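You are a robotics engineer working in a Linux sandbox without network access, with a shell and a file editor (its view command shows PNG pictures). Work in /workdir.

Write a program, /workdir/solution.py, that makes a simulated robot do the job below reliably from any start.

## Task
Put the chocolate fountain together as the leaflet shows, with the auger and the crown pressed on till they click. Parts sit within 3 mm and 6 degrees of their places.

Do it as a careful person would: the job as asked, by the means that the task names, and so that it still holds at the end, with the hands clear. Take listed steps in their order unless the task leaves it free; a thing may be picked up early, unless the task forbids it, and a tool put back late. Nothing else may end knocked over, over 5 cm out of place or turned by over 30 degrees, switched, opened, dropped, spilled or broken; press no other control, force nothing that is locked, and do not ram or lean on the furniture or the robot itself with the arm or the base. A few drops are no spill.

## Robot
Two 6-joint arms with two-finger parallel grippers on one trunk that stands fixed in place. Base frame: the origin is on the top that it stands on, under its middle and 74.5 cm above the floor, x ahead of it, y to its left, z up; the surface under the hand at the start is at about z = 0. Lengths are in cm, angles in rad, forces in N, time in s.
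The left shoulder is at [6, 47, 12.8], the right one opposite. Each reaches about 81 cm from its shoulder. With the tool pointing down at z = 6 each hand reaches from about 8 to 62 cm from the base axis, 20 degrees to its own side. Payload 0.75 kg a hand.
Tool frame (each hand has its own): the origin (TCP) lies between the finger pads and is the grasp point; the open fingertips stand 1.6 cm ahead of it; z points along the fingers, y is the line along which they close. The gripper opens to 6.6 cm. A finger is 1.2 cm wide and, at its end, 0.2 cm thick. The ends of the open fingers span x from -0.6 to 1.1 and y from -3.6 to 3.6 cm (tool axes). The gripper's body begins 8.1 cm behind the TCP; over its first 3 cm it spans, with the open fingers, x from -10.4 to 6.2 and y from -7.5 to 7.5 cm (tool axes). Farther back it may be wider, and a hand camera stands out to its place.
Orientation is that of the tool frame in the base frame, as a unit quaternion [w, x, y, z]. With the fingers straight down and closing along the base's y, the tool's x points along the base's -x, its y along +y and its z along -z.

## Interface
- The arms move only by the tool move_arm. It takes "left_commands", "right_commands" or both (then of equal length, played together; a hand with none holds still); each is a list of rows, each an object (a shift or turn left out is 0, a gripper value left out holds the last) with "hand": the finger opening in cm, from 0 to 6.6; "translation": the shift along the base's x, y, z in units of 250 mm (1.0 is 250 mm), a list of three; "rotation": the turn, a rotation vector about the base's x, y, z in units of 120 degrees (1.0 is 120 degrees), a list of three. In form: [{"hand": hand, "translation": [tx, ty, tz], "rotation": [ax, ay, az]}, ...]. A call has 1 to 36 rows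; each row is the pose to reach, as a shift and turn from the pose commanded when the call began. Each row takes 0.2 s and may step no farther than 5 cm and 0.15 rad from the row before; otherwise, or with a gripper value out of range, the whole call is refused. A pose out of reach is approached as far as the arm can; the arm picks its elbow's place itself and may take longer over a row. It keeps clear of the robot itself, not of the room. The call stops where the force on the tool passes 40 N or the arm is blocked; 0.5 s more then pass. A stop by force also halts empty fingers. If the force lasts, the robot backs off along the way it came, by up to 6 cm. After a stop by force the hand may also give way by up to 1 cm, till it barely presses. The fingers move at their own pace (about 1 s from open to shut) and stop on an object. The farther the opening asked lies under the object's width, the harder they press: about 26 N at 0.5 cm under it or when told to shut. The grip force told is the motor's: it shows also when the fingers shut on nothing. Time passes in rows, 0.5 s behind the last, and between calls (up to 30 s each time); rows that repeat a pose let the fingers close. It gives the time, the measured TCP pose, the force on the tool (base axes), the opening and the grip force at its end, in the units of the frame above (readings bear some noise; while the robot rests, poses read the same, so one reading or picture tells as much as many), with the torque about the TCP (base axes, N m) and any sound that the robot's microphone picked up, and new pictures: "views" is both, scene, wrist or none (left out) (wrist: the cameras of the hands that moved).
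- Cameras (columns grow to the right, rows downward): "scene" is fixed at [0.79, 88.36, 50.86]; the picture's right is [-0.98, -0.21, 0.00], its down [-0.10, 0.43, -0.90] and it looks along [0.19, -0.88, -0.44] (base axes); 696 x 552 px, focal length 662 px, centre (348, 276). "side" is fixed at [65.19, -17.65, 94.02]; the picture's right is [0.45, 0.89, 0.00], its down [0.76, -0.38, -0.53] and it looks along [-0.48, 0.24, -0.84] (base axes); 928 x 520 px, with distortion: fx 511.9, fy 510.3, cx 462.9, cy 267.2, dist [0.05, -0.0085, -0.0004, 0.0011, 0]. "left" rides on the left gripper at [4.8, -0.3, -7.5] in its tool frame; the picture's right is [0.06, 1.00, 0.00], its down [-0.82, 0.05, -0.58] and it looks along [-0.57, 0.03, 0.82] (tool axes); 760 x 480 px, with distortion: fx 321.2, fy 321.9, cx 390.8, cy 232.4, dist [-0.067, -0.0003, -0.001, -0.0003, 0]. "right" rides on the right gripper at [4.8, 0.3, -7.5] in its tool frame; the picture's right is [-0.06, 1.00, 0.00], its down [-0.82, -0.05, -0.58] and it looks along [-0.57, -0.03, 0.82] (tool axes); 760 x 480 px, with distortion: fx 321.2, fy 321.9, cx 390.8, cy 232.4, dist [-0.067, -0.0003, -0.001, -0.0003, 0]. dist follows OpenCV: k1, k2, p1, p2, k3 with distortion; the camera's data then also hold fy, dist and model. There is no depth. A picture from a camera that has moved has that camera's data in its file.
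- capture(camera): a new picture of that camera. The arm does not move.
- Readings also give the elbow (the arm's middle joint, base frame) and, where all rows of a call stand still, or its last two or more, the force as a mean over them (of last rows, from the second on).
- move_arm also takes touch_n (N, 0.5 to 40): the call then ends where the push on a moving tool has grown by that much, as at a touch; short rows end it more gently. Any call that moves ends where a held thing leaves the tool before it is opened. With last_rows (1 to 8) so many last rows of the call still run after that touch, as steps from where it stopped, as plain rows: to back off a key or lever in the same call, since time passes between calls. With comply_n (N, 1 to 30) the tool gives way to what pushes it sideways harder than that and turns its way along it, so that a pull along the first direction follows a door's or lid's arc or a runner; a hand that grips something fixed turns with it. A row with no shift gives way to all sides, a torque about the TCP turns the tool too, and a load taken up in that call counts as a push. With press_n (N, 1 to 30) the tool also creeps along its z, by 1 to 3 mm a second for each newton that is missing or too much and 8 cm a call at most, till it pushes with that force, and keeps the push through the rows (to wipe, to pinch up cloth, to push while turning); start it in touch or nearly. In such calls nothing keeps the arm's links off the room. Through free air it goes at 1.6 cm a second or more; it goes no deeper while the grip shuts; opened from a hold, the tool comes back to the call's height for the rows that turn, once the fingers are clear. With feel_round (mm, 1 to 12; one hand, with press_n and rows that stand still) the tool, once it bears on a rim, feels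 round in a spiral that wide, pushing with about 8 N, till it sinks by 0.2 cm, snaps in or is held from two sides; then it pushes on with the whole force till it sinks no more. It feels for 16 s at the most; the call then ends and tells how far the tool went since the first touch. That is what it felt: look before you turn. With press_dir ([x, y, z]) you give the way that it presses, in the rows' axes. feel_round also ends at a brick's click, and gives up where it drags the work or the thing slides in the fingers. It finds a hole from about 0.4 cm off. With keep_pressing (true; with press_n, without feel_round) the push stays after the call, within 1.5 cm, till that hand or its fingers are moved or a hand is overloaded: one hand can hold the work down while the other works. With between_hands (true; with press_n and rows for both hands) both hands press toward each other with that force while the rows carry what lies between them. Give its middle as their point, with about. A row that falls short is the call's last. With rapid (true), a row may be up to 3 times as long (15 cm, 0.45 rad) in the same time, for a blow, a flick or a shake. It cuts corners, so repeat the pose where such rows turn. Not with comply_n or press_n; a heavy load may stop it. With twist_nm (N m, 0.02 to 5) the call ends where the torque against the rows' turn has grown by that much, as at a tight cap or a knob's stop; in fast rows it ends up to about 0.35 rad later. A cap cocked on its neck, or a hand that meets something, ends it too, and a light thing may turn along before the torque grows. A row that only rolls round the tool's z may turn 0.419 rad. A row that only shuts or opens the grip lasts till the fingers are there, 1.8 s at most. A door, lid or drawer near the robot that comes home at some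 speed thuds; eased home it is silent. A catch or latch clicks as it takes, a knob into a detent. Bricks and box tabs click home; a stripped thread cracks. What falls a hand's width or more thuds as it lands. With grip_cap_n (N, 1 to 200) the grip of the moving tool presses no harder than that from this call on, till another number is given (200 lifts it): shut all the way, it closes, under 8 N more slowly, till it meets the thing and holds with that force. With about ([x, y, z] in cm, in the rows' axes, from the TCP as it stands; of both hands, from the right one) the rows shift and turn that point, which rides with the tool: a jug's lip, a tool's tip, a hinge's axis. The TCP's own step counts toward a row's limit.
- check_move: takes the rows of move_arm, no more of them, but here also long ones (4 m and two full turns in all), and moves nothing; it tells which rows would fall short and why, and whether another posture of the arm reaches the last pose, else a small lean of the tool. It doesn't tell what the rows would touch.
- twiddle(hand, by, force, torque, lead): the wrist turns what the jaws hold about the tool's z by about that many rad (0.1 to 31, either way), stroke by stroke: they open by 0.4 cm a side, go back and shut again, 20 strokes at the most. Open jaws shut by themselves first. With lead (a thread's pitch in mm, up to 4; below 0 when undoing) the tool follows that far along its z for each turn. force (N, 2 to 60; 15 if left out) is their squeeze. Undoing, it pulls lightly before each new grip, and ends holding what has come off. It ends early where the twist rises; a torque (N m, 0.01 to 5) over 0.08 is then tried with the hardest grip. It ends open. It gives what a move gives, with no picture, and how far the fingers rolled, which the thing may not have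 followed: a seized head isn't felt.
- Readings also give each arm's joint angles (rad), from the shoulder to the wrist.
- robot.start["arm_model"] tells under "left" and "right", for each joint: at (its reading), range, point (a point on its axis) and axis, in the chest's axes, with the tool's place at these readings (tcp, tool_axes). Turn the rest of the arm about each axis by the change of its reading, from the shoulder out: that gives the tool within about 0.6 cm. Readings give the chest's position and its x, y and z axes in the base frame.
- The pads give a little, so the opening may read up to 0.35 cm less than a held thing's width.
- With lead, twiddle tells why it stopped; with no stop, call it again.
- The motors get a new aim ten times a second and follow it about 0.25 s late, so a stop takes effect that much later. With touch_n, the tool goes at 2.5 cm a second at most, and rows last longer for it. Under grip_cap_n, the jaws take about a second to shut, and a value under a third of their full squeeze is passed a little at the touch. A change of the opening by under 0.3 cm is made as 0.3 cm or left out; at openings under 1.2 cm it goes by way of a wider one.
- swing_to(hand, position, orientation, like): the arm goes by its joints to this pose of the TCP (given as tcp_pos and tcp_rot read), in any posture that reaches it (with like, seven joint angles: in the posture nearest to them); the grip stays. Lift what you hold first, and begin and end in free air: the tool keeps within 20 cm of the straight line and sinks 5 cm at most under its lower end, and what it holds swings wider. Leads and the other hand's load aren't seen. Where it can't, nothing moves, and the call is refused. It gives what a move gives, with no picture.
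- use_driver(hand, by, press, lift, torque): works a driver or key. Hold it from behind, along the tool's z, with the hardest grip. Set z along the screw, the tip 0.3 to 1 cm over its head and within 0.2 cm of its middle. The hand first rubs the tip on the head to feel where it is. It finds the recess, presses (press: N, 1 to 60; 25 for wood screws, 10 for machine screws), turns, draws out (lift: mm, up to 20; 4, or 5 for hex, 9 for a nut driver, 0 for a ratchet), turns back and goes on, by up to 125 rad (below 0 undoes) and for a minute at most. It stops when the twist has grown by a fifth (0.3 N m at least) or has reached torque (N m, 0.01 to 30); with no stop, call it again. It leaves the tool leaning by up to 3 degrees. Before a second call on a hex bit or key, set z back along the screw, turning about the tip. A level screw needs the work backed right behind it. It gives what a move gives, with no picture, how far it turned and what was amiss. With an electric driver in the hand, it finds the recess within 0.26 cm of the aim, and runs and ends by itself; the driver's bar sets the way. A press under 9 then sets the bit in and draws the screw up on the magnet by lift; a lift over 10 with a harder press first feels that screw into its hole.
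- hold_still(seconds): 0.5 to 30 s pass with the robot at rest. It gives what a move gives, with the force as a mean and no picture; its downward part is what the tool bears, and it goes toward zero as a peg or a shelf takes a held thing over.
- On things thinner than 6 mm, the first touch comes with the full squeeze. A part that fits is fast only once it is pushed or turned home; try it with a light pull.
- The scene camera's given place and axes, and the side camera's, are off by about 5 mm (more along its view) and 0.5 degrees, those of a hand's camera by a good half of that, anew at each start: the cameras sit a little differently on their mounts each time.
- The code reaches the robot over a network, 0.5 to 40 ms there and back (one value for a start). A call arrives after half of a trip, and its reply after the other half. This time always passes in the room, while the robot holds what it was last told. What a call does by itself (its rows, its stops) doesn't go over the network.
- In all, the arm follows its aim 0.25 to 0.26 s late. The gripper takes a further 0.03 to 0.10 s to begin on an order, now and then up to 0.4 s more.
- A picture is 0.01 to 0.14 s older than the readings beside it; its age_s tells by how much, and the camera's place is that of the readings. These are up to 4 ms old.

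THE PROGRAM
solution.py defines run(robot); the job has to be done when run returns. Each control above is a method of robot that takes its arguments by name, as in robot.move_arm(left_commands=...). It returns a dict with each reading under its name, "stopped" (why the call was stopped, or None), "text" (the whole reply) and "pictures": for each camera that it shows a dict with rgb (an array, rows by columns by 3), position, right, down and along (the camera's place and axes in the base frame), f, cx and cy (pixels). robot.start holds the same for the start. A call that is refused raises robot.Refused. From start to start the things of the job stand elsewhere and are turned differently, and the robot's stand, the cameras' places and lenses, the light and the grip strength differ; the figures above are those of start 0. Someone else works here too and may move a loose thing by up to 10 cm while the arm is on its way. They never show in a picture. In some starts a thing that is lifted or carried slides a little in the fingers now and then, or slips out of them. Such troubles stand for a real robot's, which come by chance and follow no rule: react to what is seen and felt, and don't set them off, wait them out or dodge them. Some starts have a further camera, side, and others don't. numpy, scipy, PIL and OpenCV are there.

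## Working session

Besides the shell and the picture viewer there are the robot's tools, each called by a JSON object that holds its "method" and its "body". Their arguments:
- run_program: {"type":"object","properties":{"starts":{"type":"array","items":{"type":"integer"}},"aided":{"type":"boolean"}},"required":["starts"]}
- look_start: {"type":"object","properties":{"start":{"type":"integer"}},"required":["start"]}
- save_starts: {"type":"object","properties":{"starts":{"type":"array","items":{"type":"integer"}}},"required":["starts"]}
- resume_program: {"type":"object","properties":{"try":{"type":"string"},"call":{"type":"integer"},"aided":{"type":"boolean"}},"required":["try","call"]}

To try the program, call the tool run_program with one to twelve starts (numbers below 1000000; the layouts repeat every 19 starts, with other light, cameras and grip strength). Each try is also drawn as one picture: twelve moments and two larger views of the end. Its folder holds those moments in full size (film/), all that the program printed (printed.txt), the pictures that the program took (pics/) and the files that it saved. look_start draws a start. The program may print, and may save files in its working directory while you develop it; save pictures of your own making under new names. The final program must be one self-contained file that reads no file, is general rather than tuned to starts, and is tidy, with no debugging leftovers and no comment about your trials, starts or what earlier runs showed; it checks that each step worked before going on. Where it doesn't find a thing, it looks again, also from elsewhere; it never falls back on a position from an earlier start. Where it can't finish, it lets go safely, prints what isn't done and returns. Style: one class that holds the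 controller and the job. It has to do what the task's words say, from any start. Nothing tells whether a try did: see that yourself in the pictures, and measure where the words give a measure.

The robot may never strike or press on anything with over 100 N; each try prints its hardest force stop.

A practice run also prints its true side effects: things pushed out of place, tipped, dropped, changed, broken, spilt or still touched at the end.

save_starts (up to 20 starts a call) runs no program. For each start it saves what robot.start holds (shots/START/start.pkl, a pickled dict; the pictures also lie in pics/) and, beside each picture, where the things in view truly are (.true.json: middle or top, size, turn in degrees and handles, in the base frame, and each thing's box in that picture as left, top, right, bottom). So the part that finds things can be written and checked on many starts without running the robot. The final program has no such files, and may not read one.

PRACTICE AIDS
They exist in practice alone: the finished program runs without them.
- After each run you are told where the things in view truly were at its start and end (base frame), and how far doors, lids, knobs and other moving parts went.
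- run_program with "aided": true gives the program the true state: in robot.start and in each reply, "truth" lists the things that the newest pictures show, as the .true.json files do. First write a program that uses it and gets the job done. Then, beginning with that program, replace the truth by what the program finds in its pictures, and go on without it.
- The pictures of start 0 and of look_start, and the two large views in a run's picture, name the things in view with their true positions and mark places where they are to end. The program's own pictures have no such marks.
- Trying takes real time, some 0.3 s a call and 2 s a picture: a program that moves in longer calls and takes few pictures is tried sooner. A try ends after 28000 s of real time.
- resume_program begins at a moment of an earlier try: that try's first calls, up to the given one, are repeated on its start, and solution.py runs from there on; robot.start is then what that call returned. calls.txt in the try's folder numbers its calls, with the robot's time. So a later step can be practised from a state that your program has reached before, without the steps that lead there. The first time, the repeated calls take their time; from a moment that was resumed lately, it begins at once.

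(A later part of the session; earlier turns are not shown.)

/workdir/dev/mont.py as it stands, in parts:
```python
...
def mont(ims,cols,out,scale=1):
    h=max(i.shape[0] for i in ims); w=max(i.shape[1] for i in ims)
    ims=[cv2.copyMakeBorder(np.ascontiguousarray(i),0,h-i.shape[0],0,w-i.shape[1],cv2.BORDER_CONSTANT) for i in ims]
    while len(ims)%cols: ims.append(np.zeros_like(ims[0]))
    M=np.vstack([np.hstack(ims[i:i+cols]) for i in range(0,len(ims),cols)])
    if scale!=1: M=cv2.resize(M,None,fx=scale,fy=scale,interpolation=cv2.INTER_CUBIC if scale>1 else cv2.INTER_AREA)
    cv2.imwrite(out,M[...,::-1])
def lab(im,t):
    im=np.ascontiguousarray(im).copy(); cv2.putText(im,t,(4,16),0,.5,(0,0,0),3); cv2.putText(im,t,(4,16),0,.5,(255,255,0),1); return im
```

```bash
cd /workdir; cat dev/vis.py; cat dev/mont.py; cat dev/e5.py
```

```text
import numpy as np, cv2, pickle
from base import *
# closed profiles (r,z); third entry 1 = usable as an edge ring
PROF={
'large':[(2.13,2.5,1),(2.45,2.5,1),(2.45,1.4,1),(5.1,0.8,1),(5.47,0.42,1),(5.6,0,1),(5.3,0,0),(5.0,.55,0),(2.13,1.12,1)],
'middle':[(1.89,2.5,1),(2.2,2.5,1),(2.2,1.4,1),(4.1,0.8,1),(4.47,0.42,1),(4.6,0,1),(4.3,0,0),(4.0,.55,0),(1.89,1.12,1)],
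'small':[(1.65,2.5,1),(1.96,2.5,1),(1.96,1.4,1),(3.1,0.8,1),(3.47,0.42,1),(3.6,0,1),(3.3,0,0),(3.0,.55,0),(1.65,1.12,1)],
'crown':[(2.45,2.7,1),(2.7,2.7,1),(2.7,1.8,1),(1.95,1.0,0),(1.95,0,1),(1.62,0,0),(1.62,.8,0),(1.25,.8,1),(1.25,1.1,1),(1.65,1.1,1),(2.45,1.8,1)],
'base':[(0,0,0),(6.8,0,0),(7,0.4,1),(6.5,5.6,0),(6.2,6.0,0),(5.8,6.15,1),(1.1,6.15,1),(1.1,7.3,1),(0.93,7.6,1),(0.72,7.6,1),(0.54,7.4,1),(0.54,6.4,0),(0,6.4,0)],
'bowl':[(1.2,0,0),(5.8,0,1),(7.6,2.0,1),(7.75,3.4,1),(7.45,3.4,1),(7.3,2.1,1),(5.7,0.3,1),(2.2,0.3,1),(2.2,2.1,1),(2.0,2.1,1),(1.86,1.9,1),(1.86,0.3,1),(1.2,0.3,1)],
'tower':[(1.25,0,0),(1.78,0,1),(1.78,3.1,0),(2.35,3.1,1),(2.35,3.7,1),(2.03,3.7,1),(2.03,6.9,1),(1.79,6.9,1),(1.79,9.9,1),(1.55,9.9,1),(1.55,13.2,1),(1.25,13.2,1)],
'auger':[(0,0,0),(0.4,0,0),(0.4,12.8,0),(0.65,12.8,1),(0.65,15.2,1),(0,15.2,0)],
}
NAMES={'large tier':'large','middle tier':'middle','small tier':'small','fountain crown':'crown','chocolate fountain base':'base','fountain bowl':'bowl','fountain tower':'tower','auger':'auger'}
PROF={k:np.array(v,float) for k,v in PROF.items()}
class Body:
    def __init__(s,name,p,R=None): s.name=name; s.p=np.array(p,float); s.R=np.eye(3) if R is None else R
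class View:
    def __init__(s,pic):
        s.pic=pic; s.rgb=pic['rgb']; s.p=np.array(pic['position'],float)
        U,_,V=np.linalg.svd(np.array([pic['right'],pic['down'],pic['along']]).T); s.R=U@V
        s.p0,s.R0=s.p.copy(),s.R.copy()
        s.f=np.array([pic['f'],pic.get('fy',pic['f'])]); s.c=np.array([pic['cx'],pic['cy']])-.5; s.k=np.array(pic.get('dist',np.zeros(5)))
        s.h,s.w=s.rgb.shape[:2]
        s.im=cv2.GaussianBlur(np.log(s.rgb.astype(np.float32)+25),(0,0),.8)
        s.mask=np.zeros((s.h,s.w),bool)
    def field(s,blur=1.0):
        gx=cv2.Sobel(s.im,-1,1,0)/8; gy=cv2.Sobel(s.im,-1,0,1)/8
        a=(gx*gx-gy*gy).sum(2); b=2*(gx*gy).sum(2); m=(gx*gx+gy*gy).sum(2)
        d=cv2.dilate(m,np.ones((5,5)))+.03**2
        F=np.dstack([a/d,b/d]); F[s.mask]=0
        return cv2.GaussianBlur(F,(0,0),blur)
    def proj(s,X):
        Y=(X-s.p)@s.R; z=np.maximum(Y[...,2],.5); x=Y[...,0]/z; y=Y[...,1]/z; r2=np.minimum(x*x+y*y,3.5); k=s.k
        d=1+r2*(k[0]+r2*k[1])
        return np.stack([x*d+2*k[2]*x*y+k[3]*(r2+2*x*x),y*d+k[2]*(r2+2*y*y)+2*k[3]*x*y],-1)*s.f+s.c
def hidden(X,eye,body,eps=.06):
    P=PROF[body.name]; o=(X-body.p)@body.R; d=(eye-X)@body.R; L=np.linalg.norm(d,axis=1); d=d/L[:,None]
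    hid=np.zeros(len(X),bool); dd=d[:,0]**2+d[:,1]**2; od=o[:,0]*d[:,0]+o[:,1]*d[:,1]; oo=o[:,0]**2+o[:,1]**2
    with np.errstate(all='ignore'):
        for (r0,z0,_),(r1,z1,_) in zip(P,np.roll(P,-1,0)):
            if abs(z1-z0)<.04:
                t=((z0+z1)/2-o[:,2])/d[:,2]; rr=oo+2*t*od+t*t*dd
                hid|=(t>eps)&(t<L)&(rr>min(r0,r1)**2)&(rr<max(r0,r1)**2)
            elif r0+r1>0:
                k=(r1-r0)/(z1-z0); ro=r0+k*(o[:,2]-z0); a=dd-(k*d[:,2])**2; b=od-ro*k*d[:,2]; c=oo-ro*ro; sq=np.sqrt(b*b-a*c)
                for t in((-b+sq)/a,(-b-sq)/a):
                    z=o[:,2]+t*d[:,2]; hid|=(t>eps)&(t<L)&(z>min(z0,z1))&(z<max(z0,z1))
    return hid
def samples(v,body,others=(),gap=4.,margin=0):
    P=PROF[body.name]; e=(v.p-body.p)@body.R; X=[];T=[];I=[]
    for i,(r,z,u) in enumerate(P):
        sc=v.f[0]/max(np.linalg.norm(e-[0,0,z]),5)
        if u:
            n=int(np.clip(2*np.pi*r*sc/gap,12,160)); a=(np.arange(n)+.37*i)*2*np.pi/n
            X.append(np.c_[r*np.cos(a),r*np.sin(a),np.full(n,z)]); T.append(np.c_[-np.sin(a),np.cos(a),np.zeros(n)]); I+= [i]*n
        r1,z1,_=P[(i+1)%len(P)]; D=np.hypot(e[0],e[1])
        if abs(r-r1)<.08 and abs(z-z1)>.6 and 0<r<D/1.2:
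            n=int(abs(z-z1)*sc*D/np.linalg.norm(e-[0,0,z])/gap)
            for sg in(-1,1):
                if n<2: continue
                a=np.arctan2(e[1],e[0])+sg*np.arccos(r/D); zz=z+(z1-z)*(np.arange(n)+.5)/n; rr=r+(r1-r)*(np.arange(n)+.5)/n+.003
                X.append(np.c_[rr*np.cos(a),rr*np.sin(a),zz]); T.append(np.tile([0,0,sg],(n,1))); I+=[100+i]*n
    X=np.vstack(X)@body.R.T+body.p; T=np.vstack(T)@body.R.T; I=np.array(I)
    uv=v.proj(X); ok=((X-v.p)@v.R[:,2]>2)&(uv>3-margin).all(1)&(uv<[v.w-4+margin,v.h-4+margin]).all(1)
    X,T,I,uv=X[ok],T[ok],I[ok],uv[ok]
    ok=np.ones(len(X),bool)
    if len(X):
        for b in {body,*others}: ok&=~hidden(X,v.p,b)
        if not margin: ok&=~v.mask[uv[:,1].round().astype(int),uv[:,0].round().astype(int)]
    X,T,I,uv=X[ok],T[ok],I[ok],uv[ok]
    t=v.proj(X+.01*T)-uv; t/=np.linalg.norm(t,axis=1)[:,None]+1e-12
    return X,uv,np.c_[t[:,1],-t[:,0]],I
def shift_search(v,uv,n,rad,blur=1.2,F=None):
    F=v.field(blur) if F is None else F
    M=rad+60; F=cv2.copyMakeBorder(F,M,M,M,M,cv2.BORDER_CONSTANT); S=np.zeros((2*rad+1,2*rad+1),np.float32)
    W=np.c_[n[:,0]**2-n[:,1]**2,2*n[:,0]*n[:,1]].astype(np.float32)
    for (x,y),w in zip(uv.round().astype(int)+60,W):
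        if 0<=x<v.w+120 and 0<=y<v.h+120: S+=F[y:y+2*rad+1,x:x+2*rad+1]@w
    j,i=np.unravel_index(S.argmax(),S.shape)
    return np.array([i-rad,j-rad]),S.max()/max(len(uv),1)
def edges(v,uv,n,rad):
    k=np.arange(-rad-1.5,rad+1.51,.5); t=np.c_[-n[:,1],n[:,0]]; pr=0
    for o in(-1.2,0,1.2):
        Q=(uv[:,None]+k[None,:,None]*n[:,None]+o*t[:,None]).astype(np.float32)
        pr=pr+cv2.remap(v.im,Q[...,0],Q[...,1],cv2.INTER_CUBIC,borderMode=cv2.BORDER_REPLICATE)/3
    lin=np.exp(pr); g=np.linalg.norm(lin[:,2:]-lin[:,:-2],axis=2)/lin.mean((1,2))[:,None]
    a,b,c=g[:,:-2],g[:,1:-1],g[:,2:]; k=k[2:-2]
    sc=np.where((b>=a)&(b>c)&(b>.02),b/(b+.08)*np.exp(-.5*(k/(rad*.7))**2),0); j=sc.argmax(1); r=np.arange(len(uv))
    a,b,c=a[r,j],b[r,j],c[r,j]
    return k[j]+.25*np.clip((a-c)/np.minimum(a-2*b+c,-1e-6),-1,1),np.where(sc[r,j]>0,b*b/(b*b+.07**2),0)
def grad(v,X,uv,n):
    return np.stack([((v.proj(X+.01*e)-uv)*n).sum(1)*100 for e in np.eye(3)],1)
def turn_by_shift(v,uv,d):
    c=uv.mean(0); a=np.r_[(c-v.c)/v.f,1]; b=np.r_[(c+d-v.c)/v.f,1]; a/=np.linalg.norm(a); b/=np.linalg.norm(b)
    v.R=v.R@rv2R(np.cross(b,a))
def fit_cam(v,bodies,rads=(6,6,4,4,3,3,2,2,2),sp=1.5,sr=.08):
    for rad in rads:
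        S=[samples(v,b,bodies) for b in bodies]; X,uv,n,I=[np.concatenate(x) for x in zip(*S)]
        if len(X)<20: return 0,0,None
        d,w=edges(v,uv,n,rad); g=grad(v,X,uv,n); J=-np.c_[g,np.cross(X-v.p,g)]
        x=np.zeros(6); Pm=np.diag([sp**-2]*3+[sr**-2]*3); x0=np.r_[v.p0-v.p,R2rv(v.R0@v.R.T)]
        for it in range(6):
            r=d-J@x; W=w/(1+(r/(rad*.25))**2)
            H=J.T@(J*W[:,None])+Pm; x=np.linalg.solve(H,J.T@(W*d)+Pm@x0)
        v.p=v.p+x[:3]; v.R=rv2R(x[3:])@v.R
    r=d-J@x
    return (w*(abs(r)<1)).mean(),len(X),np.sqrt(np.diag(np.linalg.inv(H)))
def draw(v,bodies,scale=2,box=None):
    im=cv2.resize(v.rgb,None,fx=scale,fy=scale,interpolation=cv2.INTER_CUBIC)
    for b in bodies:
        X,uv,n,I=samples(v,b,bodies,gap=5)
        for p in uv: cv2.circle(im,tuple((((p+.5)*scale-.5)*16).round().astype(int)),12,(0,255,0),-1,cv2.LINE_AA,4)
    return im
def dark_mask(v):
    m=(cv2.GaussianBlur(v.rgb,(0,0),1.5).astype(int)); d=((m[...,0]<75)&(m[...,0]-m[...,2]<22)).astype(np.uint8)
    d=cv2.morphologyEx(d,cv2.MORPH_OPEN,np.ones((7,7))); n,l=cv2.connectedComponents(d)
    keep=np.isin(l,[x for x in {l[-5,5],l[-5,-5]} if x])
    return cv2.dilate(keep.astype(np.uint8),np.ones((11,11)))>0
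def truth_bodies(T):
    return [Body(NAMES[k],[t['centre'][0],t['centre'][1],t['foot_top_z'][0]]) for k,t in T.items() if k in NAMES]
import sys,pickle,cv2,numpy as np
def mont(ims,cols,out,scale=1):
    h=max(i.shape[0] for i in ims); w=max(i.shape[1] for i in ims)
    ims=[cv2.copyMakeBorder(np.ascontiguousarray(i),0,h-i.shape[0],0,w-i.shape[1],cv2.BORDER_CONSTANT) for i in ims]
    while len(ims)%cols: ims.append(np.zeros_like(ims[0]))
    M=np.vstack([np.hstack(ims[i:i+cols]) for i in range(0,len(ims),cols)])
    if scale!=1: M=cv2.resize(M,None,fx=scale,fy=scale,interpolation=cv2.INTER_CUBIC if scale>1 else cv2.INTER_AREA)
    cv2.imwrite(out,M[...,::-1])
def lab(im,t):
    im=np.ascontiguousarray(im).copy(); cv2.putText(im,t,(4,16),0,.5,(0,0,0),3); cv2.putText(im,t,(4,16),0,.5,(255,255,0),1); return im
def run(robot):
    b=B(robot); b.verbose=False
    try: main(b)
    finally: b.save()
def main(b):
    def pose(h,az,r,z,pitch,off=15):
        s=-1 if h=='left' else 1
        return SH[h]*[1,1,0]+[r*np.cos(np.radians(az)),s*r*np.sin(np.radians(az)),z],tool(s*(az-off),pitch,180)
    for h in('left','right'):
        p=b.cmd[h][0]; az=abs(radial(h,p)); q,_=pose(h,az,30,30,0)
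        b.goj(h,q,b.cmd[h][1])
    for h in('left','right'):
        for az,r,z,pitch in [(45,34,30,30),(62,46,30,35),(80,24,32,25),(35,28,32,30)]:
            b.goj(h,*pose(h,az,r,z,pitch),hold=2); b.snap(h,'o')
```

```bash
cd /workdir/dev; cat > s1.py <<'E'
import sys,pickle
from mont import *
ims=[]
for s in sys.argv[1:]:
    L=pickle.load(open(f'../runs/006_start{s}/log.pkl','rb'))
    ims+=[lab(p['pic']['rgb'],f'{s} {p["cam"]} {i}') for i,p in enumerate(L['pics'])]
mont(ims,4,'../v/a.png',.62)
E
python3 s1.py 1 3; cat t5.py; cat ../runs/006_start1/calls.txt | head -30
```

```text
from vis import *
D0=pickle.load(open('../runs/003_start0/log.pkl','rb')); L=D0['pics']
out,M=pickle.load(open('poses3b.pkl','rb'))
def gtor(h,q):
    p,R,J,P=fk(h,q,True); A=J[3:].T
    C=[(1,.79,P[1]+.7*(P[2]-P[1])),(2,.32,(P[2]+P[3])/2),(3,.41,(P[3]+P[4])/2),(4,.12,(P[4]+P[5])/2),(5,.6,P[5]*.9+.1*p)]
    return np.array([sum(m*9.81*np.cross(c-P[j],[0,0,-1])@A[j]/100 for k,m,c in C if k>=j) for j in range(6)])
def skew(v): return np.cross(np.eye(3),v)
for h in('right','left'):
  for model in ['dq','dq+base','dq+base+sag','dq2','dq2+sag','dq2+sag+base']:
    A=[];y=[]
    for i in out:
        e=L[i]
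        if e['cam']!=h or i in(22,27): continue
        v=View(e['pic']); pm=np.array(e['last'][h+'_tcp_pos']); Rm=q2R(e['last'][h+'_tcp_rot']); q=np.array(e['last'][h+'_joint angles'])[IDX]*SG[h]
        p,R=out[i]; c=Rm@np.array([4.8,.3 if h=='right' else -.3,-7.5])
        er=np.r_[p-pm-c,R2rv(R@v.R0.T)]
        _,_,J,_=fk(h,q,True); S=np.eye(6); S[:3,3:]=-skew(c)
        cols=[np.kron(np.eye(2),Rm),S@J]
        Jp=J.copy(); Jp[3:]=0; t=gtor(h,q)
        if 'dq2' in model: cols.append(Jp)
        if 'base' in model: cols.append(np.eye(6)[:,:3])
        if 'sag' in model: cols.append((S@J*t)[:,1:5])
        W=np.array([1,1,1,30,30,30.])
        A.append(np.hstack(cols)*W[:,None]); y.append(er*W)
    A=np.vstack(A);y=np.concatenate(y); x=np.linalg.solve(A.T@A+1e-3*np.eye(A.shape[1]),A.T@y); r=(y-A@x).reshape(-1,6)/W
    print(h,model,'rms',r[:,:3].std(0),np.degrees(r[:,3:].std(0)),'mount',x[:3],np.degrees(x[3:6]),'dq',np.degrees(x[6:12]),'rest',x[12:]*57.3)
print()
for m in D0['moves'][:70:2]:
    h=m['h']; l=m['last']; qc=ik(h,*m['cmd'][h]); qm=ik(h,np.array(l[h+'_tcp_pos']),q2R(l[h+'_tcp_rot']))
    if qc is None or qm is None: continue
    _,_,J,_=fk(h,qm,True); tau=J.T@np.r_[np.array(l[h+'_wrist_force'])/100,l[h+'_wrist_torque']]
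    print(h[0],'qc-qm mrad',((qc-qm)*1000).round(1),'tau',tau,'g',gtor(h,qm)[1:5])
1 1.8 s move_arm
2 3.3 s move_arm
3 8.1 s move_arm
4 10.2 s move_arm
5 10.3 s capture
6 12.4 s move_arm
7 12.5 s capture
8 15.0 s move_arm
9 15.1 s capture
10 17.4 s move_arm
11 17.5 s capture
12 22.2 s move_arm
13 24.4 s move_arm
14 24.4 s capture
15 26.6 s move_arm
16 26.6 s capture
17 29.2 s move_arm
18 29.2 s capture
19 31.6 s move_arm
20 31.6 s capture
```

View /workdir/v/a.png

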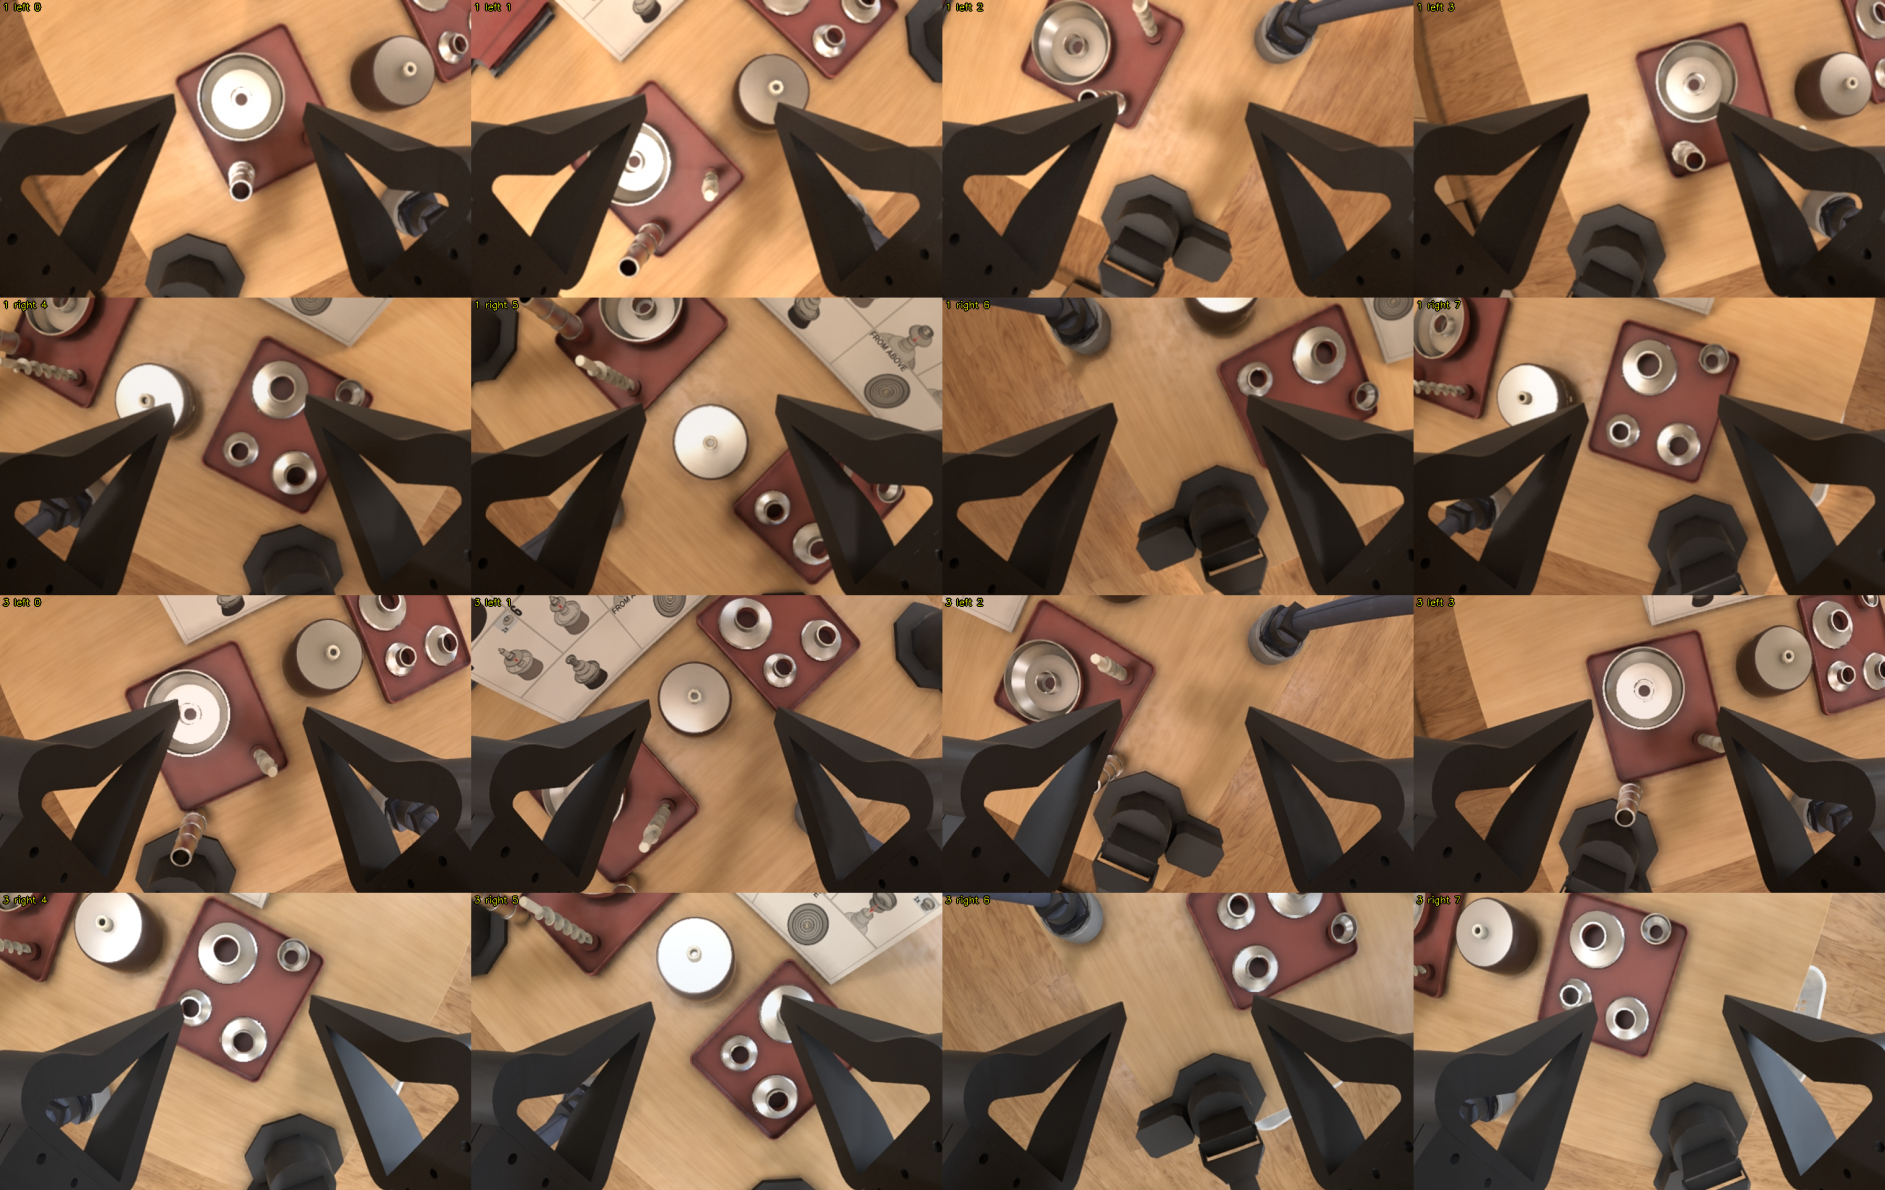

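```bash
cd /workdir/dev; cat > s2.py <<'E'
import sys,pickle
from mont import *
L=pickle.load(open(f'../runs/005_start0/log.pkl','rb'))
ims=[lab(p['pic']['rgb'],f'{p["cam"]} {i} {p["tag"]} {p["last"]["left_gripper_width"]} {p["last"]["right_gripper_width"]}') for i,p in enumerate(L['pics'])]
print(len(ims))
mont(ims[:12],4,'../v/a.png',.55)
E
python3 s2.py; cat t9.py | head -60
```

```text
8
from ba import *
L=pickle.load(open('../runs/003_start0/log.pkl','rb'))['pics']
out,M=pickle.load(open('poses3b.pkl','rb'))
V=[]
for i in (32,33,34,23,24):
    e=L[i]; v=View(e['pic']); v.mask=M[e['cam']]; v.p,v.R=out[i]; v.F=v.field(.8); V.append(v)
def helix(x,z0=2,z1=12):
    z=np.arange(z0,z1,.04); a=x[1]+(z-7)/x[0]*2*np.pi
    return np.c_[23.5+x[3]+x[5]*(z-7)+x[2]*np.cos(a),19.5+x[4]+x[6]*(z-7)+x[2]*np.sin(a),z+.4],a
def score(x):
    X,a=helix(x); s=0
    for v in V:
        uv=v.proj(X); t=np.gradient(uv,axis=0); t/=np.linalg.norm(t,axis=1)[:,None]; e=v.p-X[0]
        ok=np.cos(a-np.arctan2(e[1],e[0]))>-.2
        F=cv2.remap(v.F,uv[None,:,0].astype(np.float32),uv[None,:,1].astype(np.float32),1)[0]
        s+=(F[:,0]*(t[:,1]**2-t[:,0]**2)-2*F[:,1]*t[:,0]*t[:,1])[ok].mean()
    return -s/len(V)
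from scipy.optimize import minimize
G=sorted((score([p,a,1.15,0,0,0,0]),p,a) for p in np.arange(1.7,2.2,.02) for a in np.arange(0,6.28,.2))
print(G[:3]); x0=np.array([G[0][1],G[0][2],1.15,0,0,0,0])
r=minimize(score,x0,method='Nelder-Mead',options={'initial_simplex':np.vstack([x0,x0+np.diag([.02,.1,.03,.05,.05,.01,.01])])}); print(r.fun,r.x.round(3).tolist())
ims=[]
for v in V[1:4]:
    X,a=helix(r.x,1.4,12.8); uv=v.proj(np.vstack([X,[[23.5,19.5,16],[23.5,19.5,0]]])); c=(uv.max(0)+uv.min(0))/2; k=760/np.ptp(uv[:,1])
    A=np.array([[k,0,200-k*c[0]],[0,k,400-k*c[1]]]); im=cv2.warpAffine(v.rgb,A,(400,800),flags=cv2.INTER_CUBIC); im=(255*(im/255.)**.75).astype(np.uint8)
    for p in uv[::2]*k+A[:,2]: cv2.circle(im,tuple((p*16).round().astype(int)),14,(0,255,0),-1,cv2.LINE_AA,4)
    ims.append(im[::-1,::-1])
mont(ims,3,'../v/a.png')
```

View /workdir/v/a.png

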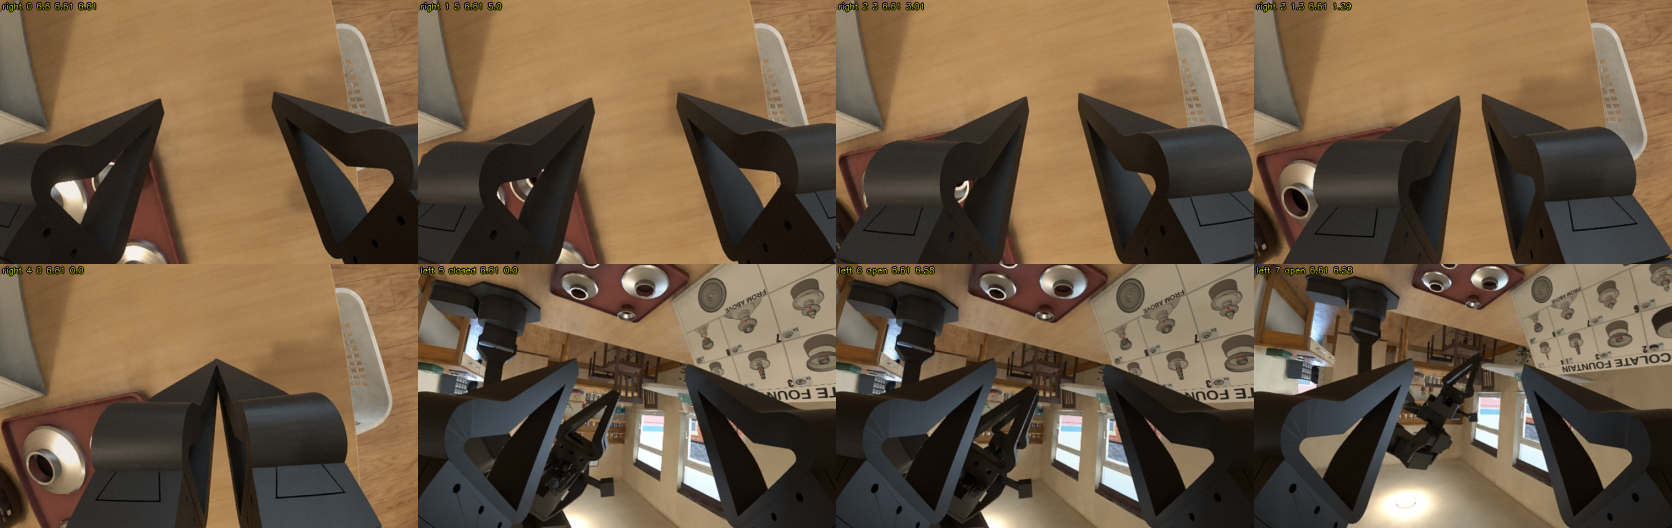

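```bash
mkdir -p /workdir/src; cd /workdir/src; cat > p1_geom.py <<'E'
"""Puts the chocolate fountain together: bowl, tower, auger, three tiers, crown.

The parts are found by fitting their known outlines to the edges in the hand cameras' pictures.
One Kalman filter takes these fits and tracks the parts, the cameras' mounts and the errors of the
arms' readings, so that every move is planned in true coordinates. Units: cm, rad, N.
Poses are 4 x 4 matrices; a twist is a small shift and turn in a pose's own axes.
"""
from types import SimpleNamespace

import cv2
import numpy as np
from scipy.spatial.transform import Rotation

# Half sections of the parts as closed outlines: radius, height, 1 where the corner shows as a ring.
SECTIONS = {
    'base': [(0, 0, 0), (6.8, 0, 0), (6.97, .5, 1), (6.5, 5.6, 0), (6.2, 6, 0), (5.79, 6.2, 1),
             (1.14, 6.2, 1), (1.14, 7.3, 1), (.95, 7.6, 0), (.73, 7.6, 0), (.55, 7.4, 1),
             (.55, 6.4, 0), (0, 6.4, 0)],
    'bowl': [(1.2, 0, 0), (5.78, 0, 1), (7.58, 2, 1), (7.75, 3.4, 1), (7.44, 3.4, 1), (7.29, 2, 1),
             (5.69, .3, 1), (2.25, .3, 1), (2.25, 2.2, 1), (2.02, 2.2, 0), (1.91, 2.03, 1),
             (1.91, .3, 1), (1.2, .3, 1)],
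    'tower': [(1.24, 0, 1), (1.8, 0, 1), (1.8, 3.06, 0), (2.35, 3.06, 1), (2.35, 3.69, 1),
              (2.03, 3.69, 1), (2.03, 6.88, 1), (1.79, 6.88, 1), (1.79, 9.88, 1), (1.56, 9.88, 1),
              (1.56, 13.2, 1), (1.24, 13.2, 1)],
    'auger': [(0, 0, 0), (.39, 0, 0), (.39, 12.76, 0), (.64, 12.76, 1), (.64, 15.2, 1), (0, 15.2, 0)],
    'crown': [(2.44, 2.7, 1), (2.7, 2.7, 1), (2.7, 1.8, 1), (1.95, 1, 0), (1.95, 0, 1), (1.62, 0, 0),
              (1.62, .8, 0), (1.24, .8, 1), (1.24, 1.1, 1), (1.65, 1.1, 1), (2.44, 1.8, 1)],
    **{name: [(bore, 2.5, 1), (bore + .32, 2.5, 1), (bore + .32, 1.38, 1), (rim - .5, .8, 1),
              (rim - .16, .5, 0), (rim, 0, 1), (rim - .3, 0, 0), (rim - .6, .55, 0), (bore, 1.12, 1)]
       for name, bore, rim in [('large tier', 2.12, 5.6), ('middle tier', 1.89, 4.6),
                               ('small tier', 1.65, 3.6)]}}
SECTIONS = {name: np.array(corners, float) for name, corners in SECTIONS.items()}
FLIGHT = SimpleNamespace(radius=1.15, pitch=1.85, low=1.55, high=12.65)   # the auger's helix
RADIUS = {name: max(section[:, 0].max(), FLIGHT.radius) for name, section in SECTIONS.items()}
HEIGHT = {name: section[:, 1].max() for name, section in SECTIONS.items()}

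# The arms: axes and links of the six joints, and their places among the seven joint readings.
HANDS = ('left', 'right')
SHOULDER = {'left': np.array([6, 47, 12.8]), 'right': np.array([6, -47, 12.8])}
AXES = np.array([[0, 0, 1], [0, 1, 0], [0, 1, 0], [0, 0, 1], [0, 1, 0], [0, 0, 1.]])
LINKS = np.array([[0, 0, 0], [5.955, 0, 30], [0, 0, 20], [0, 0, 10], [0, 0, 10.47], [0, 0, 9.5]])
MASSES = np.array([0, .79, .32, .41, .12, .6])
MASS_ALONG = np.array([0, .7, .5, .5, .5, .1])
RANGES = np.array([[-3.05, 3.05], [-1.81, 1.22], [.04, 3.1], [-3.05, 3.05], [-1.83, 2.19], [-3.05, 3.05]])

# A finger in tool axes, y counted from its pad: its two long edges, and its blade and root as hulls.
FINGER_EDGES = np.array([[[.47, 0, 1.6], [1.6, .54, -3.93]], [[-.47, .2, 1.6], [.5, 1.1, -1]]])
FINGER_HULLS = [np.array([[.47, 0, 1.6], [-.47, 0, 1.6], [-.47, .2, 1.6], [-3, .74, -5.25], [-3, 2.5, -5.25],
                          [1.6, .54, -3.93], [1.6, 2.1, -3.93]]),
                np.array([[1.6, .54, -3.93], [1.6, 2.1, -3.93], [2.06, .72, -4.4], [2.46, 2.23, -4.74],
                          [2.19, 2.45, -5.8], [1.86, 2.31, -7.16], [1.8, .8, -7.16], [-3, .74, -5.25],
                          [-3, .9, -8], [1.8, 2.4, -8]])]


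def turn(vector):
    return cv2.Rodrigues(np.asarray(vector, float))[0]


def pose_of(position=(0, 0, 0), rotation=np.eye(3)):
    pose = np.eye(4)
    pose[:3, :3], pose[:3, 3] = rotation, position
    return pose


def from_twist(twist):
    return pose_of(twist[:3], turn(twist[3:]))


def to_twist(pose):
    return np.r_[pose[:3, 3], Rotation.from_matrix(pose[:3, :3]).as_rotvec()]


def inverse(pose):
    return pose_of(-pose[:3, 3] @ pose[:3, :3], pose[:3, :3].T)


def apply(pose, points):
    return points @ pose[:3, :3].T + pose[:3, 3]


def adjoint(pose):
    """Carries a twist from the pose's own axes into those that the pose is given in."""
    matrix = np.kron(np.eye(2), pose[:3, :3])
    matrix[:3, 3:] = np.cross(pose[:3, 3], pose[:3, :3].T).T
    return matrix


def tool_axes(heading, pitch):
    """Fingers leaning forward from straight down by pitch, with the camera on the upper side."""
    return turn([0, 0, heading]) @ turn([0, -pitch, 0]) @ np.diag([1., -1, -1])


def chain(hand, joints):
    """The tool's pose, its Jacobian in base axes and the gravity torques (N m) at these angles."""
    rotation, points, axes = np.eye(3), [SHOULDER[hand]], []
    for axis, link, angle in zip(AXES, LINKS, joints):
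        axes.append(rotation @ axis)
        rotation = rotation @ turn(axis * angle)
        points.append(points[-1] + rotation @ link)
    points, axes = np.array(points), np.array(axes)
    centres = points[:-1] + MASS_ALONG[:, None] * np.diff(points, axis=0)
    levers = np.array([MASSES[j:] @ (centres[j:] - points[j]) for j in range(6)])
    return SimpleNamespace(pose=pose_of(points[-1], rotation), points=points,
                           jacobian=np.c_[np.cross(axes, points[-1] - points[:-1]), axes].T,
                           gravity=(np.cross(levers, [0, 0, -.0981]) * axes).sum(1))


def solve_arm(hand, pose, margin=.02):
    """The elbow-up joint angles for a tool pose, or None where it is out of reach."""
    wrist = pose[:3, 3] - LINKS[4:, 2].sum() * pose[:3, 2] - SHOULDER[hand]
    upper, fore, crook = np.linalg.norm(LINKS[1]), LINKS[2:4, 2].sum(), np.arctan2(*LINKS[1, ::2])
    cosine = (wrist @ wrist - upper ** 2 - fore ** 2) / (2 * upper * fore)
    if abs(cosine) > np.cos(.15 + 2 * margin):
        return None
    bend, waist = np.arccos(cosine), np.arctan2(wrist[1], wrist[0])
    lift = np.arctan2(np.hypot(*wrist[:2]), wrist[2]) - np.arctan2(fore * np.sin(bend), upper + fore * cosine)
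    rest = (turn([0, 0, waist]) @ turn([0, lift + bend, 0])).T @ pose[:3, :3]
    joints = np.array([waist, lift - crook, bend + crook, np.arctan2(rest[1, 2], rest[0, 2]),
                       np.arccos(np.clip(rest[2, 2], -1, 1)), np.arctan2(rest[2, 1], -rest[2, 0])])
    return joints if ((joints > RANGES[:, 0] + margin) & (joints < RANGES[:, 1] - margin)).all() else None


E
cat > p2_vis.py <<'E'
def both_fingers(points, opening):
    shifted = points + [0, opening / 2, 0]
    return [shifted, shifted * [1, -1, 1]]


def project(view, points):
    """Pixels of points in camera axes."""
    return points[..., :2] / np.maximum(points[..., 2:], .3) * view.focal + view.centre


def make_view(picture, hulls=()):
    """An undistorted picture with its field of edge directions; hulls (camera axes) are blanked."""
    focal = np.array([picture['f'], picture.get('fy', picture['f'])])
    centre = np.array([picture['cx'], picture['cy']]) - .5
    lens = np.array([[focal[0], 0, centre[0]], [0, focal[1], centre[1]], [0, 0, 1]])
    size = picture['rgb'].shape[1::-1]
    maps = cv2.initUndistortRectifyMap(lens, np.array(picture.get('dist', [0.] * 5)), None, lens, size, cv2.CV_32FC1)
    image = cv2.GaussianBlur(cv2.remap(picture['rgb'], *maps, cv2.INTER_CUBIC).astype(np.float32) + 25, (0, 0), .8)
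    view = SimpleNamespace(focal=focal, centre=centre, image=image, free=np.zeros(size[::-1], np.uint8))
    view.free[3:-3, 3:-3] = 1
    for hull in hulls:
        corners = cv2.convexHull(project(view, hull).round().astype(np.int32))
        cv2.fillPoly(view.free, [corners], 0)
        cv2.polylines(view.free, [corners], True, 0, 9)
    across, down = cv2.Sobel(image, -1, 1, 0) / image / 8, cv2.Sobel(image, -1, 0, 1) / image / 8
    weight = view.free / (cv2.dilate((across ** 2 + down ** 2).sum(2), np.ones((5, 5))) + .03 ** 2)
    field = np.dstack([(across ** 2 - down ** 2).sum(2) * weight, 2 * (across * down).sum(2) * weight])
    view.field = cv2.GaussianBlur(field, (0, 0), 1.1)
    return view


def read(image, pixels, mode=cv2.INTER_LINEAR):
    return cv2.remap(image, pixels.astype(np.float32), None, mode, borderMode=cv2.BORDER_REPLICATE)


def hidden(name, points, eye):
    """Which points the part hides from the eye, all in the part's axes."""
    rays = eye - points
    length = np.linalg.norm(rays, axis=1)
    rays = rays / length[:, None]
    square = (rays[:, :2] ** 2).sum(1)
    mixed, rest = (rays[:, :2] * points[:, :2]).sum(1), (points[:, :2] ** 2).sum(1)
    (r0, z0, _), (r1, z1, _) = SECTIONS[name].T[..., None], np.roll(SECTIONS[name], -1, 0).T[..., None]
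    with np.errstate(all='ignore'):
        along = (z0 - points[:, 2]) / rays[:, 2]
        radius = np.sqrt(rest + 2 * along * mixed + along ** 2 * square)
        hits = (z0 == z1) & (along > .06) & (along < length) & ((radius - r0) * (radius - r1) < 0)
        slope = (r1 - r0) / (z1 - z0)
        level = r0 + slope * (points[:, 2] - z0)
        a, b = square - (slope * rays[:, 2]) ** 2, mixed - level * slope * rays[:, 2]
        for sign in (-1, 1):
            along = (sign * np.sqrt(b * b - a * (rest - level ** 2)) - b) / a
            height = points[:, 2] + along * rays[:, 2]
            hits |= (along > .06) & (along < length) & ((height - z0) * (height - z1) < 0)
        hits = hits.any(0)
        if name == 'auger':
            half = np.sqrt(mixed ** 2 - square * (rest - FLIGHT.radius ** 2))
            along = np.linspace(np.maximum((-mixed - half) / square, .15), (half - mixed) / square, 6)
            path = points + along[..., None] * rays
            angle = np.unwrap(np.arctan2(path[..., 1], path[..., 0]), axis=0)
            sheet = np.floor((path[..., 2] - FLIGHT.low) / FLIGHT.pitch - angle / (2 * np.pi))
            within = (path[1:, :, 2] > FLIGHT.low) & (path[:-1, :, 2] < FLIGHT.high)
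            hits |= (along[-1] > along[0]) & ((np.diff(sheet, axis=0) != 0) & within).any(0)
    return hits


def outline(name, eye, spacing=.0125):
    """Points and tangents on the part's edges that the eye sees, about spacing (rad) apart."""
    section, pieces = SECTIONS[name], []
    reach = np.hypot(*eye[:2])

    def circle(radius, angle, height, rise=0.):
        cos, sin, one = np.cos(angle), np.sin(angle), np.ones(len(angle))
        pieces.append(np.c_[radius * cos, radius * sin, height * one, -sin, cos, rise * one])

    for (radius, height, ring), (next_radius, next_height, _) in zip(section, np.roll(section, -1, 0)):
        distance = max(np.linalg.norm(eye - [0, 0, height]), 5)
        if ring:
            count = int(np.clip(2 * np.pi * radius / distance / spacing, 8, 160))
            circle(radius, (np.arange(count) + radius + height) * 2 * np.pi / count, height)
        if radius == next_radius and 0 < radius < reach / 1.2:
            count = int(abs(next_height - height) * reach / distance ** 2 / spacing)
            heights = np.linspace(height, next_height, 2 * count + 1)[1::2]
            for sign in (-1, 1):
                angle = np.arctan2(eye[1], eye[0]) + sign * np.arccos(radius / reach)
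                circle(radius + .003, np.full(count, angle), heights, 1e3)
    if name == 'auger':
        rise = FLIGHT.pitch / (2 * np.pi * FLIGHT.radius)
        heights = np.arange(FLIGHT.low, FLIGHT.high, rise * spacing * np.linalg.norm(eye - [0, 0, 7]))
        circle(FLIGHT.radius, (heights - FLIGHT.low) / FLIGHT.pitch * 2 * np.pi, heights, rise)
    rows = np.vstack(pieces)
    rows = rows[~hidden(name, rows[:, :3], eye)]
    return rows[:, :3], rows[:, 3:] / np.linalg.norm(rows[:, 3:], axis=1)[:, None]


def finger_outline(opening):
    edges = np.vstack(both_fingers(FINGER_EDGES, opening))
    points = np.vstack([np.linspace(*edge, 42)[1:-1] for edge in edges])
    return points, np.repeat(edges[:, 1] - edges[:, 0], 40, 0)


def trace(view, pose, points, tangents):
    """The unblanked edge points in the picture: pixels, normals, and shifts along these per twist."""
    seen = apply(pose, points)
    pixels = project(view, seen)
    column, row = np.clip(pixels.round().astype(int), 0, np.array(view.free.shape[::-1]) - 1).T
    keep = (seen[:, 2] > 1.5) & (view.free[row, column] > 0)
    points, seen, pixels = points[keep], seen[keep], pixels[keep]
    normals = (project(view, apply(pose, points + .01 * tangents[keep])) - pixels)[:, ::-1] * [1, -1]
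    normals /= np.linalg.norm(normals, axis=1)[:, None] + 1e-12
    slopes = np.c_[normals * view.focal, -(normals * (pixels - view.centre)).sum(1)] / seen[:, 2:] @ pose[:3, :3]
    return SimpleNamespace(points=points, pixels=pixels, normals=normals, count=len(points),
                           share=keep.sum() / max(len(keep), 1), slopes=np.c_[slopes, np.cross(points, slopes)])


def match(view, pose, edges, twists):
    """For each twist of the pose, how well the edge points agree with the picture's edge directions."""
    every = edges.count // 150 + 1
    points, (across, down) = edges.points[::every], edges.normals[::every].T
    basis = np.array([np.broadcast_to(axis, points.shape) for axis in np.eye(3)]
                     + [np.cross(axis, points) for axis in np.eye(3)]) @ pose[:3, :3].T
    moved = apply(pose, points) + np.tensordot(twists, basis, 1)
    wanted = np.c_[across ** 2 - down ** 2, 2 * across * down]
    return np.tensordot(read(view.field, project(view, moved)), wanted, 2) / len(points)


def nearest_edges(view, edges, reach):
    """Distance (pixels) along each normal to the likeliest edge within reach, and its weight."""
    steps = np.arange(-reach - 1.5, reach + 1.51, .5)
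    lines = edges.pixels[:, None] + steps[:, None] * edges.normals[:, None]
    side = 1.2 * edges.normals[:, None, ::-1] * [1, -1]
    colours = sum(read(view.image, lines + k * side, cv2.INTER_CUBIC) for k in (-1, 0, 1))
    contrast = np.linalg.norm(colours[:, 2:] - colours[:, :-2], axis=2) / colours.mean((1, 2))[:, None]
    before, at, after, steps = contrast[:, :-2], contrast[:, 1:-1], contrast[:, 2:], steps[2:-2]
    merit = ((at >= before) & (at > after) & (at > .02)) * at / (at + .08) * np.exp(-(steps / reach) ** 2)
    best = np.arange(edges.count), merit.argmax(1)
    before, at, after = before[best], at[best], after[best]
    offsets = steps[best[1]] + .25 * np.clip((before - after) / np.minimum(before - 2 * at + after, -1e-6), -1, 1)
    return offsets, (merit[best] > 0) * at ** 2 / (at ** 2 + .07 ** 2)


def search(view, pose, edges, spread):
    """The twist within the covariance spread at which the edge points agree best with the picture."""
    root = np.linalg.cholesky(spread + 1e-10 * np.eye(6))
    _, pixels, directions = np.linalg.svd(edges.slopes @ root / edges.count ** .5, full_matrices=False)
    pixels = np.maximum(pixels, 1e-3)
    grid = np.meshgrid(*[np.linspace(-3, 3, 2 * int(min(3 * p + 1, 60)) + 1) for p in pixels[:2]])
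    tries = np.c_[grid[0].ravel(), grid[1].ravel(), np.zeros((grid[0].size, 4))]
    random = np.random.default_rng(0)
    for step in (3, 2, 1.5, 1, .5):
        merit = match(view, pose, edges, tries @ directions @ root.T) - .004 * (tries ** 2).sum(1)
        best = tries[np.argsort(-merit)[:int(12 * step)]]
        noise = random.normal(size=(24 * len(best), 6)) * np.minimum(step / pixels, 1)
        tries = np.vstack([best, np.repeat(best, 24, 0) + noise])
    return best[0] @ directions @ root.T


def fit(view, pose, spread, shape):
    """Fits a thing expected at pose (camera axes) to the picture; shape(eye) gives its outline."""
    twist = np.zeros(6)
    prior = np.linalg.inv(spread + 1e-10 * np.eye(6))
    for reach in (None, 4, 3, 2, 2):
        moved = pose @ from_twist(twist)
        edges = trace(view, moved, *shape(inverse(moved)[:3, 3]))
        if edges.count < 25:
            return SimpleNamespace(quality=0., share=0., count=0)
        if reach is None:
            twist = search(view, pose, edges, spread)
            continue
        offsets, strength = nearest_edges(view, edges, reach)
        step = np.zeros(6)
        for _ in range(5):
            weights = strength / (1 + (4 * (offsets - edges.slopes @ step) / reach) ** 2)
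            information = edges.slopes.T * weights @ edges.slopes
            step = np.linalg.solve(information + prior, edges.slopes.T @ (weights * offsets) - prior @ twist)
        twist = to_twist(from_twist(twist) @ from_twist(step))
    return SimpleNamespace(twist=twist, information=information, share=edges.share, count=edges.count,
                           quality=match(view, moved, edges, step[None])[0],
                           inliers=(strength * (abs(offsets - edges.slopes @ step) < .8)).mean())


def scan(view, camera, name, rest):
    """Likely poses of a part anywhere on the table, best first; rest is its pose over the origin."""
    cell = np.mgrid[-2:2:.2, -2:2:.2].reshape(2, -1).T
    twists = np.c_[cell @ rest[:2, :3], np.zeros((len(cell), 3))]
    found = []
    for place in np.mgrid[-4:58:4, -56:58:4].reshape(2, -1).T:
        guess = pose_of([*place, 0]) @ rest
        pose = inverse(camera) @ guess
        if (abs(project(view, pose[:3, 3]) - view.centre) > view.centre).any():
            continue
        edges = trace(view, pose, *outline(name, inverse(pose)[:3, 3], .02))
        if edges.share > .3 and edges.count > 15:
            merit = match(view, pose, edges, twists) * edges.share ** .5
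            found.append((merit.max(), guess @ from_twist(twists[merit.argmax()])))
    return [pose for _, pose in sorted(found, key=lambda entry: -entry[0])]


E
cat > ../dev/core.py <<'E'
exec(open('/workdir/src/p1_geom.py').read()+open('/workdir/src/p2_vis.py').read())
import pickle,time
from mont import *
np.set_printoptions(precision=2,suppress=True,linewidth=200)
TN={'base':'chocolate fountain base','bowl':'fountain bowl','tower':'fountain tower','crown':'fountain crown'}
MOUNT={'left':from_twist(np.array([4.77,-.28,-7.46,-.4902,-.4614,1.4592])),'right':from_twist(np.array([4.76,.31,-7.46,-.4686,-.4978,1.5745]))}
def show(view,sets,scale=1):
    im=(view.image-25).clip(0,255).astype(np.uint8); im[view.free==0,2]//=2; im[view.free==0,2]+=100
    im=cv2.resize(im,None,fx=scale,fy=scale,interpolation=cv2.INTER_CUBIC)
    for e in sets:
        for p in e: cv2.circle(im,tuple((((p+.5)*scale-.5)*16).round().astype(int)),11,(0,255,0),-1,cv2.LINE_AA,4)
    return im
E
cd ../dev; cat > u1.py <<'E'
from core import *
ims=[]
for run,idx in [('005_start0',[0,2,3]),('006_start1',[0,1,2,4,5,6]),('006_start3',[0,1,2,4,5,6])]:
  L=pickle.load(open(f'../runs/{run}/log.pkl','rb'))['pics']
  for i in idx:
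    e=L[i]; h=e['cam']; w=e['last'][h+'_gripper_width']; t=time.time()
    v=make_view(e['pic']); T=inverse(MOUNT[h]); A=adjoint(MOUNT[h]); C=A@np.diag([.25]*3+[.006]*3)**2@A.T
    f=fit(v,T,C,lambda eye:finger_outline(w)); T2=T@from_twist(f.twist)
    print(run,h,w,f.twist*[1,1,1,57,57,57],round(f.quality,2),round(f.inliers,2),round(time.time()-t,2))
    v2=make_view(e['pic'],[apply(T2,p) for H in FINGER_HULLS for p in both_fingers(H,w)])
    ims.append(show(v2,[trace(v,T2,*finger_outline(w)).pixels]))
mont([ims[i] for i in(0,1,2,3)],2,'../v/a.png')
E
python3 u1.py
```

```text
005_start0 right 6.61 [ 0.01  0.16  0.19  0.12  0.37 -0.15] 0.24 0.44 0.07
005_start0 right 3.01 [ 0.05  0.16  0.06  0.11  0.17 -0.02] 0.22 0.38 0.05
005_start0 right 1.29 [ 0.1   0.16  0.02  0.13 -0.06  0.03] 0.21 0.34 0.04
006_start1 left 6.6 [ 0.56 -0.14  0.11 -0.04  0.44  0.02] 0.29 0.38 0.04
006_start1 left 6.6 [ 0.54 -0.14  0.19  0.04  0.38  0.06] 0.28 0.38 0.05
006_start1 left 6.6 [ 0.55 -0.13  0.16 -0.01  0.45  0.06] 0.26 0.32 0.05
006_start1 right 6.6 [ 0.44 -0.12  0.27 -0.03  0.52  0.06] 0.24 0.4 0.04
006_start1 right 6.6 [ 0.46 -0.12  0.18 -0.1   0.45  0.03] 0.26 0.41 0.04
006_start1 right 6.6 [ 0.45 -0.12  0.2  -0.01  0.5   0.03] 0.26 0.39 0.04
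006_start3 left 6.6 [0.   0.02 0.29 0.14 0.5  0.08] 0.26 0.45 0.05
006_start3 left 6.6 [0.01 0.02 0.28 0.14 0.5  0.08] 0.28 0.47 0.05
006_start3 left 6.6 [0.01 0.02 0.26 0.17 0.5  0.07] 0.26 0.42 0.05
006_start3 right 6.6 [ 0.16  0.17  0.16  0.    0.23 -0.1 ] 0.25 0.4 0.05
006_start3 right 6.6 [ 0.16  0.17  0.17 -0.    0.22 -0.11] 0.22 0.34 0.04
006_start3 right 6.6 [ 0.16  0.18  0.16 -0.04  0.23 -0.11] 0.24 0.35 0.05
```

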